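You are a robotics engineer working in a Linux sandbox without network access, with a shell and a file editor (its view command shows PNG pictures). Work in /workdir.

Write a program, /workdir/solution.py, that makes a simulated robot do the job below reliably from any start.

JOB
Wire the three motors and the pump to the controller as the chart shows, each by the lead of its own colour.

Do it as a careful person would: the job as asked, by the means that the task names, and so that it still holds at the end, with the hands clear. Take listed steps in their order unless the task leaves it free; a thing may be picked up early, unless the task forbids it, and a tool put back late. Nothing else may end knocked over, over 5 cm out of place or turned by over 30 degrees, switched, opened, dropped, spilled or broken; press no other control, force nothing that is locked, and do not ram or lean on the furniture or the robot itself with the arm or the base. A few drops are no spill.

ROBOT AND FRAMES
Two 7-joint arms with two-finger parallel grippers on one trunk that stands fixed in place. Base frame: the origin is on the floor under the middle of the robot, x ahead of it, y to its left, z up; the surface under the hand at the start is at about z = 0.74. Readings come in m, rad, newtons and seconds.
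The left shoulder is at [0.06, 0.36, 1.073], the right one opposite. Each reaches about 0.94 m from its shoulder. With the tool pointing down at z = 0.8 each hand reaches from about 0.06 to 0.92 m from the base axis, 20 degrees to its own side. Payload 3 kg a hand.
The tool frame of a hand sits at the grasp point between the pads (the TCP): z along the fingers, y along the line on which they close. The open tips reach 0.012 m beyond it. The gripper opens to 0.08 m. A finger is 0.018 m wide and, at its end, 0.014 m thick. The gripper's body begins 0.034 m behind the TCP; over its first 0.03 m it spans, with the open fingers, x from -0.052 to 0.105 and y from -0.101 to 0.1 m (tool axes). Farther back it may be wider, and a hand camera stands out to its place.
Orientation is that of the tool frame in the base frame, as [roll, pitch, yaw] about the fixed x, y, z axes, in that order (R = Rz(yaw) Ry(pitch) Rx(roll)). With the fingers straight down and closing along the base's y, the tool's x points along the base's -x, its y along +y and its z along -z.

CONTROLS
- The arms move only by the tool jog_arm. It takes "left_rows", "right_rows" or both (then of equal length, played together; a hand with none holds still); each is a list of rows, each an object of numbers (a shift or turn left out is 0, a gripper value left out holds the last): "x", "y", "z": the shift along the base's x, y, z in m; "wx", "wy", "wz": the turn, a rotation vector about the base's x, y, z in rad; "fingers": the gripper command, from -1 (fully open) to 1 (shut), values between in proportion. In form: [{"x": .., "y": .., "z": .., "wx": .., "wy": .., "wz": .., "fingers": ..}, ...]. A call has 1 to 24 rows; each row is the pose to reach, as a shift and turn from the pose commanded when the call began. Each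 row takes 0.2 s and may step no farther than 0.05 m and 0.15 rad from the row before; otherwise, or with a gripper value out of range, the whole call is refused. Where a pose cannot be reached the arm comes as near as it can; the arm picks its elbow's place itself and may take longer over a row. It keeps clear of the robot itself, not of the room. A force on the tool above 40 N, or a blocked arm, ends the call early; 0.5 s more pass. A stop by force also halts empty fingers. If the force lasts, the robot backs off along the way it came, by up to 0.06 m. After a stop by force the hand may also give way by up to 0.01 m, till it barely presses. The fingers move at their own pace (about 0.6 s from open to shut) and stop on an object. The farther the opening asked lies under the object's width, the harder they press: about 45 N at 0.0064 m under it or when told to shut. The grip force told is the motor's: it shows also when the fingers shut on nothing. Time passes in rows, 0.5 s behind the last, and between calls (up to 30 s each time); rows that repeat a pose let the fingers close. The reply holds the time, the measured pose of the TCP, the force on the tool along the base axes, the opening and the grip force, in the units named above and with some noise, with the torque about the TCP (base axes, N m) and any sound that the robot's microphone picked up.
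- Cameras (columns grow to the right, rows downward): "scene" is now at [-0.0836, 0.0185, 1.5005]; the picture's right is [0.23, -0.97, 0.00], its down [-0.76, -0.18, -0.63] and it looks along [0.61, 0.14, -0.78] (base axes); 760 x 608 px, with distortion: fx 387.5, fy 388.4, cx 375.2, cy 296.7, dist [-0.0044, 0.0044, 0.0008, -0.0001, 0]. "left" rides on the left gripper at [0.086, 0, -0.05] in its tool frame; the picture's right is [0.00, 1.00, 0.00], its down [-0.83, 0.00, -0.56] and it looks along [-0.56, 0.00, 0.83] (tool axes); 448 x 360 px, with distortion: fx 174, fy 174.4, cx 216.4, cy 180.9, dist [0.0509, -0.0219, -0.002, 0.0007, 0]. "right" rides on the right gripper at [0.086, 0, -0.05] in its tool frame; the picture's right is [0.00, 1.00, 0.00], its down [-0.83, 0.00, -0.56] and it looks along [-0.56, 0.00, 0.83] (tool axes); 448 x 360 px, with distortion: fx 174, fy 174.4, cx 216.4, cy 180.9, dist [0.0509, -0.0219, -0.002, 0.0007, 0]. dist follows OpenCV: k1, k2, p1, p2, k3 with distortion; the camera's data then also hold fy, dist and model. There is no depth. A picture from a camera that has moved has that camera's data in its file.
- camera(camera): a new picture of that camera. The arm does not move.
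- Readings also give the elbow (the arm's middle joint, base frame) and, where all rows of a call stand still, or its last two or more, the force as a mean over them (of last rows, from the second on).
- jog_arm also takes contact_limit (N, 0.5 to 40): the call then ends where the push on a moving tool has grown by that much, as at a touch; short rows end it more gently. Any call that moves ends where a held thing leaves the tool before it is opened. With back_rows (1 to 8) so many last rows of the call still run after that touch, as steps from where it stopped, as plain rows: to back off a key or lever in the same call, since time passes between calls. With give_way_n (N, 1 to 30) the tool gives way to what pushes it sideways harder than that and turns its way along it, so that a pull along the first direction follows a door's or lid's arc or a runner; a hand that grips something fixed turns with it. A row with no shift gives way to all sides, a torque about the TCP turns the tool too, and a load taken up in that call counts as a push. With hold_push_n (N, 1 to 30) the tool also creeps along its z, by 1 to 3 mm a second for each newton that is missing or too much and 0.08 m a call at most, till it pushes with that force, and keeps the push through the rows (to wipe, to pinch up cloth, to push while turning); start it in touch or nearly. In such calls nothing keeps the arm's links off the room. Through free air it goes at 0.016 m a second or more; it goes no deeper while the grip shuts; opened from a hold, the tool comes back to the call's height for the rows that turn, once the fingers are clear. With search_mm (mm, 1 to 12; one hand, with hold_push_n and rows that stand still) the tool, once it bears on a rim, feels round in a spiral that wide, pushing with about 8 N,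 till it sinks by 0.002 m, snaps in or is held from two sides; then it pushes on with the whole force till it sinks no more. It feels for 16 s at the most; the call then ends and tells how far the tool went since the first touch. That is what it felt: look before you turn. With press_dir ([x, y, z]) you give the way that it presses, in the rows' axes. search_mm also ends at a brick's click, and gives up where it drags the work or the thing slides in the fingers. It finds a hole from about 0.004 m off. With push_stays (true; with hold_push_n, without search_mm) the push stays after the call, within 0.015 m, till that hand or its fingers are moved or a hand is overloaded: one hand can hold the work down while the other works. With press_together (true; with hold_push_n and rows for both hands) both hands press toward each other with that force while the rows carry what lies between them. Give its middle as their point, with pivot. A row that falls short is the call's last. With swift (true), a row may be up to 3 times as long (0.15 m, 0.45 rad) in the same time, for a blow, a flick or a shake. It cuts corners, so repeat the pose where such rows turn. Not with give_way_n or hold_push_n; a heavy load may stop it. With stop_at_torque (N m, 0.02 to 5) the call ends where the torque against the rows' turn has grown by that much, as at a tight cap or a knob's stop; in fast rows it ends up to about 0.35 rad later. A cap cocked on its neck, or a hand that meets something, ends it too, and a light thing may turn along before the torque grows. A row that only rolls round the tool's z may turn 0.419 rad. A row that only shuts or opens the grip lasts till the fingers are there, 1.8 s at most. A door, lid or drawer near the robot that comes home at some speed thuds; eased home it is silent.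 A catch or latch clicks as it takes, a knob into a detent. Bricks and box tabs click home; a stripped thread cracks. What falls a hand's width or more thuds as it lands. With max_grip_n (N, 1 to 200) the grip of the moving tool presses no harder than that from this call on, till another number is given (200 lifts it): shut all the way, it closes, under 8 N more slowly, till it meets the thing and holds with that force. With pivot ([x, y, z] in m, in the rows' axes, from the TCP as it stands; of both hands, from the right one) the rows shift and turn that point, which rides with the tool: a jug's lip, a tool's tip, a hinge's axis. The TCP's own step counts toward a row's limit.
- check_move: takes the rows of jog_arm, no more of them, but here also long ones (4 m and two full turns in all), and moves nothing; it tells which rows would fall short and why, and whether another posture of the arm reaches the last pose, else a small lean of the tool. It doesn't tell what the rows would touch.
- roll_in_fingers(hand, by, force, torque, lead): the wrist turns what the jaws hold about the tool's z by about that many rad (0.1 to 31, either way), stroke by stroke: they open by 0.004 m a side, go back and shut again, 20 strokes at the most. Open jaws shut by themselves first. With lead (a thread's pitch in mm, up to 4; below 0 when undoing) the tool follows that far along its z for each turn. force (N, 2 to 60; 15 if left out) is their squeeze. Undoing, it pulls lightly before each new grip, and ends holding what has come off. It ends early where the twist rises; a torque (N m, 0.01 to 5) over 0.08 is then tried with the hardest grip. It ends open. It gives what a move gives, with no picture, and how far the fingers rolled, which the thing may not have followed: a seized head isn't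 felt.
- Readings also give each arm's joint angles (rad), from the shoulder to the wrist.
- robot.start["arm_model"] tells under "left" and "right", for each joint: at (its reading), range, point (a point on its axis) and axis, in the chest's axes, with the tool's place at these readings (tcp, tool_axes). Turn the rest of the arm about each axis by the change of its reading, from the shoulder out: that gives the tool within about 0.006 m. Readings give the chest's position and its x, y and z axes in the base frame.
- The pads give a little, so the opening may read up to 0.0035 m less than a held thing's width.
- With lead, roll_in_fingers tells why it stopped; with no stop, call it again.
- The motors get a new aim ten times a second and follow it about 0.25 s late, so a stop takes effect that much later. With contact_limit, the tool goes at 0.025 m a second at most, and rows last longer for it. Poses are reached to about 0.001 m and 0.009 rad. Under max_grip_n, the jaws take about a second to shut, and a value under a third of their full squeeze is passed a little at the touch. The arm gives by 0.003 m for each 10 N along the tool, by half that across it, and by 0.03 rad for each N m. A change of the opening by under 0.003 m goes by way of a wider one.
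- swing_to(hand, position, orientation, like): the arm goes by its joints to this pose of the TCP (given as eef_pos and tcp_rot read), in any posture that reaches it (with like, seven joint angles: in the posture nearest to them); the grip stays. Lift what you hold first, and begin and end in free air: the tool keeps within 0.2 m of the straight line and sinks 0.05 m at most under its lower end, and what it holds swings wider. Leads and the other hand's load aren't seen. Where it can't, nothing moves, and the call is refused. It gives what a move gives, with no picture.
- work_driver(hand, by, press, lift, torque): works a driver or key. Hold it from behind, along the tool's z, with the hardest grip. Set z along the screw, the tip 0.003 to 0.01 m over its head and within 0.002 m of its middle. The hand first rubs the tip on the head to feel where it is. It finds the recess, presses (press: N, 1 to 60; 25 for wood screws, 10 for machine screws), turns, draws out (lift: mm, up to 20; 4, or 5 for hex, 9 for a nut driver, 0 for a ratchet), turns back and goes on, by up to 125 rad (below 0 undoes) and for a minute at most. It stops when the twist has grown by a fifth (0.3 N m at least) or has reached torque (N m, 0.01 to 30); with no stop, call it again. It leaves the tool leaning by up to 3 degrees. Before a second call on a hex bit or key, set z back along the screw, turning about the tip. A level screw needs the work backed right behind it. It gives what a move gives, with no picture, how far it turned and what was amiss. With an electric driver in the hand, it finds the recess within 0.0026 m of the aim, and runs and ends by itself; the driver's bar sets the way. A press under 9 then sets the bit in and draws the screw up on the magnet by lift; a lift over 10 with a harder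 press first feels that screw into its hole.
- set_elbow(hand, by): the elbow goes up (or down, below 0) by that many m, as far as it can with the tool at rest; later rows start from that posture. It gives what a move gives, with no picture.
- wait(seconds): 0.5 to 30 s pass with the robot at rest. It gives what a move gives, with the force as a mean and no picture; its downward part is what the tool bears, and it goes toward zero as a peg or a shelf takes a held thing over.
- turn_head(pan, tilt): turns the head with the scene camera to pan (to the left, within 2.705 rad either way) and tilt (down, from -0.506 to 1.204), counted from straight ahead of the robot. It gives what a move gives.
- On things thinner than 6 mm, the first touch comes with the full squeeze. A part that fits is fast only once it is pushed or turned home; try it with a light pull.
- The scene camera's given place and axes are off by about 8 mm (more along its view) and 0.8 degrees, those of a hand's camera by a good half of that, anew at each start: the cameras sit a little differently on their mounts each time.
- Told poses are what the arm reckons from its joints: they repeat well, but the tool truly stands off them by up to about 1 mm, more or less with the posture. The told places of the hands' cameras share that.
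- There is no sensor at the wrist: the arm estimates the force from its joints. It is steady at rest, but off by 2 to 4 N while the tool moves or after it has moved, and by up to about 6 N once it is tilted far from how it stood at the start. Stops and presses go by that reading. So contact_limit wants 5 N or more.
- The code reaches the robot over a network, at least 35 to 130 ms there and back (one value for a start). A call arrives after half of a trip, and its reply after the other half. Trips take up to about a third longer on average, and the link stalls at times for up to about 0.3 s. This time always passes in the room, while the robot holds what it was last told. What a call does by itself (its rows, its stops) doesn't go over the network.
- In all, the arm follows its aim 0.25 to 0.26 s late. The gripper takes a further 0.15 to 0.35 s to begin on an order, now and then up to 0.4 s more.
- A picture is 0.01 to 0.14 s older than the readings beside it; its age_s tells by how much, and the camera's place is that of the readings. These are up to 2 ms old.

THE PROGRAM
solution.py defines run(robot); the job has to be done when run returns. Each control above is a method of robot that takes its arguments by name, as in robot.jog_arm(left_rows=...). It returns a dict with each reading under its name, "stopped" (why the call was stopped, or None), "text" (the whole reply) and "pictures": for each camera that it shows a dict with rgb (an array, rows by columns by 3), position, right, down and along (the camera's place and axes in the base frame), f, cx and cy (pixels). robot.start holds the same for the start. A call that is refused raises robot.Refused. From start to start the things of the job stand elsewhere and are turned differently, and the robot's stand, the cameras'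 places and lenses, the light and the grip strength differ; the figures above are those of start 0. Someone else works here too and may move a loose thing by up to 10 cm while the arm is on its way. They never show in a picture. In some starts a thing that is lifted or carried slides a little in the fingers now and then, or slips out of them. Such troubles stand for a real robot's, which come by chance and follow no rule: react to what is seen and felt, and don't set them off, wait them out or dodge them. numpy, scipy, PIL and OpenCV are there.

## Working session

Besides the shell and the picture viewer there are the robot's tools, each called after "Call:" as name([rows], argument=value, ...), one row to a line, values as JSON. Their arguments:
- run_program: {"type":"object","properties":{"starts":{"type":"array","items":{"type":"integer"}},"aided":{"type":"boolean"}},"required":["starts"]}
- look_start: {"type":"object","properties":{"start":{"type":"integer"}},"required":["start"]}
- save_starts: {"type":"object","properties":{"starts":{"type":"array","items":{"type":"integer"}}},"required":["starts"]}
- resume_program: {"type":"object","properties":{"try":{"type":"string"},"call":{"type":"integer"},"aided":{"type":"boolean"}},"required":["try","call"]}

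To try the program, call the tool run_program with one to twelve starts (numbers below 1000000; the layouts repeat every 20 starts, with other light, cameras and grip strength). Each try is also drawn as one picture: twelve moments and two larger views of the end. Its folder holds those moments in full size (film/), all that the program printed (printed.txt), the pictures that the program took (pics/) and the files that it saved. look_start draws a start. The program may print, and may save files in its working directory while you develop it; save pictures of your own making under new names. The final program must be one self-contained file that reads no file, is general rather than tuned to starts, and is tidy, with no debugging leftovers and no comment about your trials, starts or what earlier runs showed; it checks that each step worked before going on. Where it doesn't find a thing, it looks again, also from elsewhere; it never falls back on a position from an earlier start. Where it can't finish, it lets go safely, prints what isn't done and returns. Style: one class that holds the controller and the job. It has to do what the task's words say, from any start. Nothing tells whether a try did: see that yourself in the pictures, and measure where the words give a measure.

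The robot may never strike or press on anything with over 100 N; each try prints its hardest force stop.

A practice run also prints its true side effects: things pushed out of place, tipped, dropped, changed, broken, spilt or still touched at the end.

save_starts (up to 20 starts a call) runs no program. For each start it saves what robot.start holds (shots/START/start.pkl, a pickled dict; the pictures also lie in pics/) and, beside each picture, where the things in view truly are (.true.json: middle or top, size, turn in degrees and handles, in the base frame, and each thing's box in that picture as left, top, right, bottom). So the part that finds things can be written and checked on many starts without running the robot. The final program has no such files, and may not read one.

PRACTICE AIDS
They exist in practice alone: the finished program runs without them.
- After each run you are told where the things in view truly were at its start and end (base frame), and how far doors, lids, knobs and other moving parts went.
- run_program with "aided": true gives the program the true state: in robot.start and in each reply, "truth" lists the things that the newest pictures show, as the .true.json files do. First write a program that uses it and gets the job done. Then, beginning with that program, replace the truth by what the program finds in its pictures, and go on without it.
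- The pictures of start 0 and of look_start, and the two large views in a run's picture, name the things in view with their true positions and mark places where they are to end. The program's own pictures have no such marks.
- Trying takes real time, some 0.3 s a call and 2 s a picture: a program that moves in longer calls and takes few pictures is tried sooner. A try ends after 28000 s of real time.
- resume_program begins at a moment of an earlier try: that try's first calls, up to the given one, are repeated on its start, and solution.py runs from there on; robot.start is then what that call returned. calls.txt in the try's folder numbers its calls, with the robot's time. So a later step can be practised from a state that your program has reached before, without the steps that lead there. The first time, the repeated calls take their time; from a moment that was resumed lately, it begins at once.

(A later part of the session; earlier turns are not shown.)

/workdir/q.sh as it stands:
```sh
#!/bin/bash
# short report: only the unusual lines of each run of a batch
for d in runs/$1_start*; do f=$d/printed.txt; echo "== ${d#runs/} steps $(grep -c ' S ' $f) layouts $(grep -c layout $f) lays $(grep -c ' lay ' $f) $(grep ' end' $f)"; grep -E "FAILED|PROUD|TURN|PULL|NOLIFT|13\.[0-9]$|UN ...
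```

Call:
run_program(starts=[539,559,579,488,508,475,495,470,471,460,443,467])

```text
start 539: the program ran to its end; ended at 641 s after 358 calls; force stops 0; side effects: none; picture: runs/080_start539/film.png
truly, at the start (base frame, m): red lead middle [0.522, 0.223, 0.742]; red plug middle [0.454, 0.097, 0.747], turned 160.0 degrees; red plug middle [0.496, 0.082, 0.747], turned 160.0 degrees; blue lead middle [0.624, -0.187, 0.742]; blue plug middle [0.57, -0.061, 0.747], turned 27.0 degrees; blue plug middle [0.609, -0.041, 0.747], turned 27.0 degrees; yellow lead middle [0.661, 0.158, 0.769]; yellow plug middle [0.586, 0.044, 0.747], turned 160.0 degrees; yellow plug middle [0.628, 0.029, 0.747], turned 160.0 degrees; green lead middle [0.415, -0.124, 0.742]; green plug middle [0.439, 0.017, 0.747], turned -19.0 degrees; green plug middle [0.481, 0.003, 0.747], turned -19.0 degrees
truly, at the end (base frame, m): red lead middle [0.546, 0.163, 0.761]; red plug middle [0.668, 0.029, 0.785], turned -92.0 degrees; red plug middle [0.668, 0.3, 0.785], turned -89.0 degrees; blue lead middle [0.542, 0.085, 0.758]; blue plug middle [0.668, 0.19, 0.785], turned -90.0 degrees; blue plug middle [0.667, -0.045, 0.785], turned -88.0 degrees; yellow lead middle [0.544, -0.056, 0.757]; yellow plug middle [0.668, -0.17, 0.785], turned -90.0 degrees; yellow plug middle [0.668, 0.064, 0.785], turned 91.0 degrees; green lead middle [0.546, -0.144, 0.762]; green plug middle [0.668, -0.008, 0.786], turned -90.0 degrees; green plug middle [0.668, -0.28, 0.785], turned -90.0 degrees

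start 559: the program ran to its end; ended at 632 s after 352 calls; force stops 0; side effects: none; picture: runs/080_start559/film.png
truly, at the start (base frame, m): red lead middle [0.522, 0.223, 0.742]; red plug middle [0.454, 0.097, 0.747], turned 160.0 degrees; red plug middle [0.496, 0.082, 0.747], turned 160.0 degrees; blue lead middle [0.624, -0.187, 0.742]; blue plug middle [0.57, -0.061, 0.747], turned 27.0 degrees; blue plug middle [0.609, -0.041, 0.747], turned 27.0 degrees; yellow lead middle [0.661, 0.158, 0.769]; yellow plug middle [0.586, 0.044, 0.747], turned 160.0 degrees; yellow plug middle [0.628, 0.029, 0.747], turned 160.0 degrees; green lead middle [0.415, -0.124, 0.742]; green plug middle [0.439, 0.017, 0.747], turned -19.0 degrees; green plug middle [0.481, 0.003, 0.747], turned -19.0 degrees
truly, at the end (base frame, m): red lead middle [0.545, 0.162, 0.761]; red plug middle [0.668, 0.029, 0.785], turned -91.0 degrees; red plug middle [0.668, 0.3, 0.785], turned -89.0 degrees; blue lead middle [0.542, 0.085, 0.757]; blue plug middle [0.668, 0.19, 0.785], turned -90.0 degrees; blue plug middle [0.668, -0.044, 0.785], turned -90.0 degrees; yellow lead middle [0.544, -0.056, 0.757]; yellow plug middle [0.668, -0.17, 0.785], turned -90.0 degrees; yellow plug middle [0.668, 0.064, 0.785], turned 91.0 degrees; green lead middle [0.545, -0.144, 0.762]; green plug middle [0.668, -0.008, 0.785], turned -90.0 degrees; green plug middle [0.668, -0.28, 0.785], turned -90.0 degrees

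start 579: the program ran to its end; ended at 662 s after 366 calls; force stops 0; side effects: none; picture: runs/080_start579/film.png
truly, at the start (base frame, m): red lead middle [0.522, 0.223, 0.742]; red plug middle [0.454, 0.097, 0.747], turned 160.0 degrees; red plug middle [0.496, 0.082, 0.747], turned 160.0 degrees; blue lead middle [0.624, -0.187, 0.742]; blue plug middle [0.57, -0.061, 0.747], turned 27.0 degrees; blue plug middle [0.609, -0.041, 0.747], turned 27.0 degrees; yellow lead middle [0.661, 0.158, 0.769]; yellow plug middle [0.586, 0.044, 0.747], turned 160.0 degrees; yellow plug middle [0.628, 0.029, 0.747], turned 160.0 degrees; green lead middle [0.415, -0.124, 0.742]; green plug middle [0.439, 0.017, 0.747], turned -19.0 degrees; green plug middle [0.481, 0.003, 0.747], turned -19.0 degrees
truly, at the end (base frame, m): red lead middle [0.546, 0.163, 0.76]; red plug middle [0.667, 0.029, 0.785], turned -91.0 degrees; red plug middle [0.668, 0.3, 0.785], turned -90.0 degrees; blue lead middle [0.542, 0.085, 0.757]; blue plug middle [0.668, 0.19, 0.785], turned -90.0 degrees; blue plug middle [0.668, -0.044, 0.785], turned -90.0 degrees; yellow lead middle [0.543, -0.06, 0.756]; yellow plug middle [0.668, -0.17, 0.785], turned -90.0 degrees; yellow plug middle [0.667, 0.064, 0.784], turned 91.0 degrees; green lead middle [0.546, -0.145, 0.762]; green plug middle [0.668, -0.008, 0.785], turned -90.0 degrees; green plug middle [0.668, -0.28, 0.785], turned -90.0 degrees

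start 488: the program ran to its end; ended at 902 s after 482 calls; force stops 0; side effects: none; picture: runs/080_start488/film.png
truly, at the start (base frame, m): red lead middle [0.493, 0.288, 0.743]; red plug middle [0.406, 0.175, 0.747], turned 151.0 degrees; red plug middle [0.445, 0.153, 0.747], turned 151.0 degrees; blue lead middle [0.528, -0.069, 0.742]; blue plug middle [0.557, 0.071, 0.747], turned -20.0 degrees; blue plug middle [0.598, 0.055, 0.747], turned -21.0 degrees; yellow lead middle [0.562, 0.362, 0.743]; yellow plug middle [0.557, 0.22, 0.747], turned -177.0 degrees; yellow plug middle [0.6, 0.223, 0.747], turned -173.0 degrees; green lead middle [0.436, -0.159, 0.742]; green plug middle [0.432, -0.016, 0.747], turned -7.0 degrees; green plug middle [0.476, -0.021, 0.747], turned -7.0 degrees
truly, at the end (base frame, m): red lead middle [0.569, 0.266, 0.76]; red plug middle [0.618, 0.128, 0.786], turned 90.0 degrees; red plug middle [0.618, 0.4, 0.785], turned -90.0 degrees; blue lead middle [0.491, 0.176, 0.758]; blue plug middle [0.618, 0.29, 0.785], turned -90.0 degrees; blue plug middle [0.618, 0.056, 0.785], turned -90.0 degrees; yellow lead middle [0.491, 0.05, 0.756]; yellow plug middle [0.618, -0.07, 0.785], turned -90.0 degrees; yellow plug middle [0.618, 0.164, 0.785], turned -89.0 degrees; green lead middle [0.501, -0.039, 0.757]; green plug middle [0.617, 0.093, 0.784], turned -92.0 degrees; green plug middle [0.618, -0.18, 0.785], turned -90.0 degrees

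start 508: the program ran to its end; ended at 1048 s after 575 calls; force stops 0; side effects: none; picture: runs/080_start508/film.png
truly, at the start (base frame, m): red lead middle [0.493, 0.288, 0.743]; red plug middle [0.406, 0.175, 0.747], turned 151.0 degrees; red plug middle [0.445, 0.153, 0.747], turned 151.0 degrees; blue lead middle [0.528, -0.069, 0.742]; blue plug middle [0.557, 0.071, 0.747], turned -20.0 degrees; blue plug middle [0.598, 0.055, 0.747], turned -21.0 degrees; yellow lead middle [0.562, 0.362, 0.743]; yellow plug middle [0.557, 0.22, 0.747], turned -177.0 degrees; yellow plug middle [0.6, 0.223, 0.747], turned -173.0 degrees; green lead middle [0.436, -0.159, 0.742]; green plug middle [0.432, -0.016, 0.747], turned -7.0 degrees; green plug middle [0.476, -0.021, 0.747], turned -7.0 degrees
truly, at the end (base frame, m): red lead middle [0.569, 0.261, 0.759]; red plug middle [0.618, 0.128, 0.785], turned 90.0 degrees; red plug middle [0.618, 0.4, 0.785], turned -89.0 degrees; blue lead middle [0.5, 0.148, 0.765]; blue plug middle [0.617, 0.056, 0.787], turned -91.0 degrees; blue plug middle [0.618, 0.29, 0.786], turned 90.0 degrees; yellow lead middle [0.493, 0.059, 0.755]; yellow plug middle [0.618, -0.07, 0.785], turned -90.0 degrees; yellow plug middle [0.617, 0.164, 0.784], turned -90.0 degrees; green lead middle [0.541, -0.042, 0.775]; green plug middle [0.618, -0.18, 0.785], turned 90.0 degrees; green plug middle [0.617, 0.092, 0.785], turned -91.0 degrees

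start 475: the program ran to its end; ended at 799 s after 468 calls; force stops 1, the hardest at 40 N; side effects: none; picture: runs/080_start475/film.png
truly, at the start (base frame, m): red lead middle [0.5, 0.264, 0.743]; red plug middle [0.472, 0.129, 0.747], turned -173.0 degrees; red plug middle [0.519, 0.118, 0.747], turned 178.0 degrees; blue lead middle [0.566, -0.084, 0.742]; blue plug middle [0.596, 0.057, 0.747], turned -15.0 degrees; blue plug middle [0.635, 0.038, 0.747], turned -18.0 degrees; yellow lead middle [0.466, 0.324, 0.744]; yellow plug middle [0.537, 0.205, 0.749], turned -139.0 degrees; yellow plug middle [0.574, 0.223, 0.747], turned -144.0 degrees; green lead middle [0.501, -0.153, 0.743]; green plug middle [0.491, -0.01, 0.747], turned 1.0 degrees; green plug middle [0.513, -0.013, 0.747], turned 2.0 degrees
truly, at the end (base frame, m): red lead middle [0.547, 0.271, 0.757]; red plug middle [0.668, 0.128, 0.785], turned -90.0 degrees; red plug middle [0.668, 0.4, 0.785], turned -90.0 degrees; blue lead middle [0.54, 0.176, 0.761]; blue plug middle [0.668, 0.29, 0.786], turned -90.0 degrees; blue plug middle [0.668, 0.056, 0.785], turned -90.0 degrees; yellow lead middle [0.54, 0.047, 0.756]; yellow plug middle [0.668, -0.07, 0.785], turned -91.0 degrees; yellow plug middle [0.668, 0.164, 0.785], turned -89.0 degrees; green lead middle [0.548, -0.049, 0.758]; green plug middle [0.667, 0.093, 0.785], turned -92.0 degrees; green plug middle [0.668, -0.18, 0.785], turned -90.0 degrees

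start 495: the program ran to its end; ended at 879 s after 490 calls; force stops 0; side effects: none; picture: runs/080_start495/film.png
truly, at the start (base frame, m): red lead middle [0.5, 0.264, 0.743]; red plug middle [0.472, 0.129, 0.747], turned -173.0 degrees; red plug middle [0.519, 0.118, 0.747], turned 178.0 degrees; blue lead middle [0.566, -0.084, 0.742]; blue plug middle [0.596, 0.057, 0.747], turned -15.0 degrees; blue plug middle [0.635, 0.038, 0.747], turned -18.0 degrees; yellow lead middle [0.466, 0.324, 0.744]; yellow plug middle [0.537, 0.205, 0.749], turned -139.0 degrees; yellow plug middle [0.574, 0.223, 0.747], turned -144.0 degrees; green lead middle [0.501, -0.153, 0.743]; green plug middle [0.491, -0.01, 0.747], turned 1.0 degrees; green plug middle [0.513, -0.013, 0.747], turned 2.0 degrees; wiring chart middle [0.947, 0.058, 0.873], turned -100.0 degrees
truly, at the end (base frame, m): red lead middle [0.547, 0.272, 0.76]; red plug middle [0.668, 0.128, 0.785], turned -90.0 degrees; red plug middle [0.668, 0.4, 0.785], turned -90.0 degrees; blue lead middle [0.569, -0.086, 0.742]; blue plug middle [0.622, 0.046, 0.747], turned -27.0 degrees; blue plug middle [0.639, 0.037, 0.747], turned -22.0 degrees; yellow lead middle [0.584, 0.085, 0.762]; yellow plug middle [0.667, 0.165, 0.785], turned -91.0 degrees; yellow plug middle [0.668, -0.07, 0.785], turned -91.0 degrees; green lead middle [0.549, -0.049, 0.757]; green plug middle [0.668, 0.091, 0.785], turned -88.0 degrees; green plug middle [0.668, -0.18, 0.785], turned -91.0 degrees

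start 470: the program ran to its end; ended at 789 s after 446 calls; force stops 0; side effects: none; picture: runs/080_start470/film.png
truly, at the start (base frame, m): red lead middle [0.64, 0.197, 0.743]; red plug middle [0.555, 0.077, 0.747], turned 151.0 degrees; red plug middle [0.597, 0.065, 0.747], turned 155.0 degrees; blue lead middle [0.741, -0.228, 0.742]; blue plug middle [0.684, -0.107, 0.747], turned 32.0 degrees; blue plug middle [0.721, -0.083, 0.747], turned 32.0 degrees; yellow lead middle [0.698, 0.137, 0.743]; yellow plug middle [0.662, 0.0, 0.747], turned 173.0 degrees; yellow plug middle [0.705, -0.007, 0.747], turned 173.0 degrees; green lead middle [0.601, -0.214, 0.742]; green plug middle [0.581, -0.073, 0.747], turned -1.0 degrees; green plug middle [0.625, -0.073, 0.747], turned -1.0 degrees
truly, at the end (base frame, m): red lead middle [0.649, 0.15, 0.766]; red plug middle [0.768, 0.3, 0.785], turned 91.0 degrees; red plug middle [0.768, 0.028, 0.786], turned -91.0 degrees; blue lead middle [0.642, 0.087, 0.76]; blue plug middle [0.768, 0.19, 0.785], turned -90.0 degrees; blue plug middle [0.768, -0.044, 0.785], turned -90.0 degrees; yellow lead middle [0.642, -0.054, 0.756]; yellow plug middle [0.768, -0.17, 0.785], turned -90.0 degrees; yellow plug middle [0.768, 0.064, 0.785], turned -91.0 degrees; green lead middle [0.646, -0.143, 0.758]; green plug middle [0.768, -0.008, 0.785], turned -89.0 degrees; green plug middle [0.768, -0.28, 0.785], turned -91.0 degrees

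start 471: the program ran to its end; ended at 658 s after 387 calls; force stops 0; side effects: none; picture: runs/080_start471/film.png
truly, at the start (base frame, m): red lead middle [0.368, 0.267, 0.742]; red plug middle [0.36, 0.124, 0.747], turned -174.0 degrees; red plug middle [0.404, 0.129, 0.747], turned -174.0 degrees; blue lead middle [0.419, -0.137, 0.742]; blue plug middle [0.457, 0.001, 0.747], turned -24.0 degrees; blue plug middle [0.497, -0.017, 0.747], turned -24.0 degrees; yellow lead middle [0.432, 0.352, 0.742]; yellow plug middle [0.474, 0.215, 0.747], turned -154.0 degrees; yellow plug middle [0.513, 0.234, 0.747], turned -154.0 degrees; green lead middle [0.471, -0.07, 0.747]; green plug middle [0.451, 0.069, 0.747], turned -4.0 degrees; green plug middle [0.495, 0.065, 0.747], turned -4.0 degrees
truly, at the end (base frame, m): red lead middle [0.447, 0.264, 0.759]; red plug middle [0.568, 0.128, 0.785], turned -90.0 degrees; red plug middle [0.568, 0.4, 0.785], turned -89.0 degrees; blue lead middle [0.44, 0.172, 0.76]; blue plug middle [0.568, 0.29, 0.785], turned -90.0 degrees; blue plug middle [0.568, 0.056, 0.785], turned -90.0 degrees; yellow lead middle [0.44, 0.048, 0.76]; yellow plug middle [0.568, -0.07, 0.785], turned -90.0 degrees; yellow plug middle [0.568, 0.164, 0.785], turned -91.0 degrees; green lead middle [0.457, -0.075, 0.774]; green plug middle [0.568, 0.091, 0.785], turned 92.0 degrees; green plug middle [0.568, -0.18, 0.785], turned -90.0 degrees

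start 460: the program ran to its end; ended at 744 s after 406 calls; force stops 0; side effects: none; picture: runs/080_start460/film.png
truly, at the start (base frame, m): red lead middle [0.493, 0.387, 0.743]; red plug middle [0.436, 0.263, 0.747], turned 170.0 degrees; red plug middle [0.464, 0.244, 0.748], turned 154.0 degrees; blue lead middle [0.591, -0.154, 0.742]; blue plug middle [0.543, -0.019, 0.747], turned 11.0 degrees; blue plug middle [0.587, -0.011, 0.747], turned 11.0 degrees; yellow lead middle [0.548, 0.271, 0.743]; yellow plug middle [0.61, 0.141, 0.747], turned -148.0 degrees; yellow plug middle [0.645, 0.168, 0.747], turned -145.0 degrees; green lead middle [0.41, 0.005, 0.741]; green plug middle [0.465, 0.137, 0.747], turned -32.0 degrees; green plug middle [0.503, 0.114, 0.747], turned -32.0 degrees
truly, at the end (base frame, m): red lead middle [0.603, 0.252, 0.762]; red plug middle [0.668, 0.128, 0.785], turned -90.0 degrees; red plug middle [0.668, 0.4, 0.785], turned -90.0 degrees; blue lead middle [0.541, 0.176, 0.758]; blue plug middle [0.668, 0.29, 0.785], turned -90.0 degrees; blue plug middle [0.668, 0.056, 0.786], turned -90.0 degrees; yellow lead middle [0.541, 0.048, 0.756]; yellow plug middle [0.668, -0.07, 0.785], turned -90.0 degrees; yellow plug middle [0.668, 0.164, 0.785], turned -91.0 degrees; green lead middle [0.547, -0.041, 0.758]; green plug middle [0.668, 0.093, 0.785], turned -93.0 degrees; green plug middle [0.668, -0.18, 0.785], turned -90.0 degrees

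start 443: the program ran to its end; ended at 592 s after 326 calls; force stops 0; side effects: none; picture: runs/080_start443/film.png
truly, at the start (base frame, m): red lead middle [0.547, 0.168, 0.742]; red plug middle [0.565, 0.026, 0.747], turned -164.0 degrees; red plug middle [0.607, 0.038, 0.747], turned -164.0 degrees; blue lead middle [0.692, -0.201, 0.742]; blue plug middle [0.654, -0.066, 0.747], turned 6.0 degrees; blue plug middle [0.697, -0.055, 0.747], turned 0.0 degrees; yellow lead middle [0.713, 0.227, 0.742]; yellow plug middle [0.684, 0.094, 0.747], turned 164.0 degrees; yellow plug middle [0.726, 0.082, 0.747], turned 164.0 degrees; green lead middle [0.614, -0.223, 0.742]; green plug middle [0.567, -0.084, 0.747], turned 12.0 degrees; green plug middle [0.611, -0.084, 0.747], turned 2.0 degrees
truly, at the end (base frame, m): red lead middle [0.649, 0.113, 0.755]; red plug middle [0.768, -0.022, 0.785], turned -89.0 degrees; red plug middle [0.768, 0.25, 0.785], turned -90.0 degrees; blue lead middle [0.641, 0.023, 0.757]; blue plug middle [0.768, 0.14, 0.785], turned -89.0 degrees; blue plug middle [0.768, -0.094, 0.785], turned -90.0 degrees; yellow lead middle [0.641, -0.111, 0.759]; yellow plug middle [0.768, -0.22, 0.785], turned -90.0 degrees; yellow plug middle [0.768, 0.014, 0.786], turned -90.0 degrees; green lead middle [0.646, -0.194, 0.76]; green plug middle [0.768, -0.058, 0.786], turned -90.0 degrees; green plug middle [0.768, -0.33, 0.786], turned -91.0 degrees

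start 467: the program ran to its end; ended at 748 s after 422 calls; force stops 0; side effects: none; picture: runs/080_start467/film.png
truly, at the start (base frame, m): red lead middle [0.563, 0.371, 0.744]; red plug middle [0.482, 0.251, 0.747], turned 155.0 degrees; red plug middle [0.522, 0.236, 0.748], turned 150.0 degrees; blue lead middle [0.533, -0.137, 0.742]; blue plug middle [0.564, 0.006, 0.747], turned -34.0 degrees; blue plug middle [0.601, -0.018, 0.747], turned -34.0 degrees; yellow lead middle [0.529, 0.237, 0.742]; yellow plug middle [0.547, 0.095, 0.747], turned -164.0 degrees; yellow plug middle [0.589, 0.107, 0.747], turned -164.0 degrees; green lead middle [0.443, -0.223, 0.742]; green plug middle [0.468, -0.082, 0.747], turned -19.0 degrees; green plug middle [0.509, -0.096, 0.747], turned -19.0 degrees
truly, at the end (base frame, m): red lead middle [0.547, 0.211, 0.759]; red plug middle [0.668, 0.078, 0.785], turned -90.0 degrees; red plug middle [0.668, 0.35, 0.785], turned -90.0 degrees; blue lead middle [0.54, 0.114, 0.761]; blue plug middle [0.668, 0.24, 0.785], turned -90.0 degrees; blue plug middle [0.667, 0.006, 0.784], turned -90.0 degrees; yellow lead middle [0.54, -0.002, 0.76]; yellow plug middle [0.668, -0.12, 0.786], turned -91.0 degrees; yellow plug middle [0.668, 0.114, 0.785], turned -90.0 degrees; green lead middle [0.55, -0.096, 0.759]; green plug middle [0.668, 0.042, 0.784], turned -90.0 degrees; green plug middle [0.668, -0.23, 0.785], turned -91.0 degrees
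```

```bash
cd /workdir && ls && ./q.sh 080 | grep -v SWING | head -150
```

```text
base_dev.py
cal.py
cr.py
cr2.py
cr3.py
e.py
e1.py
e2.py
e3.py
e4.py
e5.py
e6.py
e7.py
e8.py
e9.py
ed.py
flt.py
hdr.txt
ih.py
l.sh
lib.py
mk.sh
mkdata.py
mont.py
off.py
ov.py
p.sh
pa.py
pics
pv.py
q.sh
res.py
rg.py
rg2.py
runs
rv.py
shots
show.py
solution.py
src
src_012
src_017
src_026
src_031
src_038
src_063
src_065
src_071
src_072
src_074
src_077
src_080
st.py
st2.py
start0
sv.py
t1.py
t10.py
t11.py
t12.py
t13.py
t14.py
t15.py
t16.py
t17.py
t18.py
t19.py
t2.py
t20.py
t21.py
t22.py
t23.py
t24.py
t25.py
t26.py
t27.py
t3.py
t4.py
t5.py
t6.py
t7.py
t8.py
t9.py
v
== 080_start443 steps 9 layouts 3 lays 1 #326 end
#218  NOLIFT 3
== 080_start460 steps 11 layouts 2 lays 3 #406 end
#257  grasp r L t0 ti0.18 c0.0 (255,120) 13.4
#270    ~ None ['heard: thud'] (130,22,136)
#274  TURN 0.0 f0.54[-4.5 -0.1 -0.4 18]
== 080_start467 steps 11 layouts 3 lays 2 #126    ~ None ['SHORT row 3 (row 3: joint 1, 7 at its end (1 is at the shoulder); short by 0.007 m and 0.105 rad)'] (187,-37,220)
#127    ~ None ['SHORT row 1 (row 1: joint 1, 7 at its end (1 is at the shoulder); short by 0.018 m and 0.07 rad)'] (187,-37,220)
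#422 end
#126    ~ None ['SHORT row 3 (row 3: joint 1, 7 at its end (1 is at the shoulder); short by 0.007 m and 0.105 rad)'] (187,-37,220)
#127    ~ None ['SHORT row 1 (row 1: joint 1, 7 at its end (1 is at the shoulder); short by 0.018 m and 0.07 rad)'] (187,-37,220)
#192    ~ touch  (132,39,27)
#196  grasp y R t0 ti0.05 fl5 c1.6 (133,39) FAILED -1.0
#288   UNSOUND f0.56 SNAG[-0.3 -0.0 -0.1 2] (84,-2,89)
#379 G b-0.8/0.4 r-0.2/0.5 b-2.6/0.4 g-1.8/0.5 r-1.1/0.5 y-0.8/0.6 g-0.1/0.7 y-0.3/0.6 PROUD b
== 080_start470 steps 12 layouts 3 lays 2 #446 end
#135    ~ touch  (117,-4,23)
#139  grasp y R t0 s0.30 ti0.30 op24 c3.8 (117,-4) FAILED -1.0
#216 S b(95,-116)124 b(58,-93)124 y(104,13)38 MISSING
#263 S b(96,-117)122 b(58,-94)118 MISSING
#263  PULL red
#263  PULL False (150,-90)
#263  UNPLUG red
#269    ~ None ['heard: pop'] (33,288,54)
== 080_start471 steps 11 layouts 2 lays 2 #370    ~ None ['SHORT row 4 (row 4: joint 1, 2 at its end (1 is at the shoulder); short by 0.009 m and 0.087 rad)'] (24,-11,108)
#387 end
#302    ~ touch  (161,7,27)
#306  grasp y R t0 ti0.05 fl5 c1.6 (162,7) FAILED -1.0
#370    ~ None ['SHORT row 4 (row 4: joint 1, 2 at its end (1 is at the shoulder); short by 0.009 m and 0.087 rad)'] (24,-11,108)
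#373  grasp r R t0 ti0.18 op23 c0.0 (17,17) FAILED -1.0
== 080_start475 steps 14 layouts 3 lays 3 #468 end
#207  AIM not seen r(171,8)-104/1.05
#218  PULL red
#220    ~ touch  (165,44,17)
#224  grasp r L t0 ti0.00 op24 c0.0 (165,44) FAILED -1.0
#224  PULL False (165,44)
#229  AIM not seen r(171,8)-106/1.05
#242  PULL red
#246    ~ the force on the tool passed its limit at 40 N (the readings  (92,55,36)
#248  PULL True (92,55)
#258  AIM no grasp r(118,4)-122
== 080_start488 steps 16 layouts 2 lays 2 #482 end
#257  grasp b L t-90 s0.18 ti0.00 fl11 op38 c6.5 e-50 (73,-40) FAILED 3.1
#265  PULL blue
#275  PULL True (284,-239)
#278  PULL blue
#280    ~ touch  (125,-120,19)
#282  grasp b L t0 s0.70 ti-0.25 op34 c2.0 (126,-120) FAILED -1.0
#282  PULL False (125,-120)
#287  AIM no grasp b(72,-123)42
#293  PULL blue
== 080_start495 steps 29 layouts 3 lays 2 #490 end
#168  PULL yellow
#168  PULL False (151,119)
#168  UNPLUG yellow
#173    ~ None ['heard: pop'] (32,-179,53)
#328  TURN 17.5 f0.66[3.4 0.1 3.6 -2]
#353  PULL blue
#353  PULL False (110,170)
#364  grasp b L t-90 ti0.00 fl11 op38 c5.8 e-50 (82,-53) FAILED 0.0
#369  PULL blue
== 080_start508 steps 20 layouts 3 lays 7 #575 end
#100   UNSOUND f0.42[3.3 0.0 -1.7 2] (200,-136,70)
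#116   UNSOUND f0.62[2.2 -0.2 -5.3 24] (151,-144,71)
#135   UNSOUND f0.44[2.4 -0.0 -1.4 0] (191,-128,72)
#162   push FAILED [-18.4 4.7 10.2] f0.71[3.1 0.1 -3.9 11] q 2.5 0.3
#173   push FAILED [-25.0 -0.7 -3.5] f0.71[2.8 -0.2 -3.8 12] q 2.5 0.3
#184  PULL green
#184  PULL False (110,-0)
#184  UNPLUG green
#188    ~ None ['heard: pop'] (32,-290,54)
== 080_start539 steps 10 layouts 2 lays 2 #358 end
#116  grasp y R t0 ti0.18 c0.0 (126,-22) 13.5
#138  TURN 17.2 f0.74[-4.9 0.3 3.7 11]
== 080_start559 steps 10 layouts 2 lays 2 #352 end
#111  grasp y R t0 ti0.18 c0.0 (128,-22) 13.7
#131  TURN 17.3 f0.73[-3.9 0.1 3.6 12]
== 080_start579 steps 10 layouts 2 lays 2 #366 end
#133  grasp y R t0 ti0.18 c0.0 (133,-29) 13.2
#154  TURN 17.2 f0.77[-4.2 0.3 3.9 1]
```

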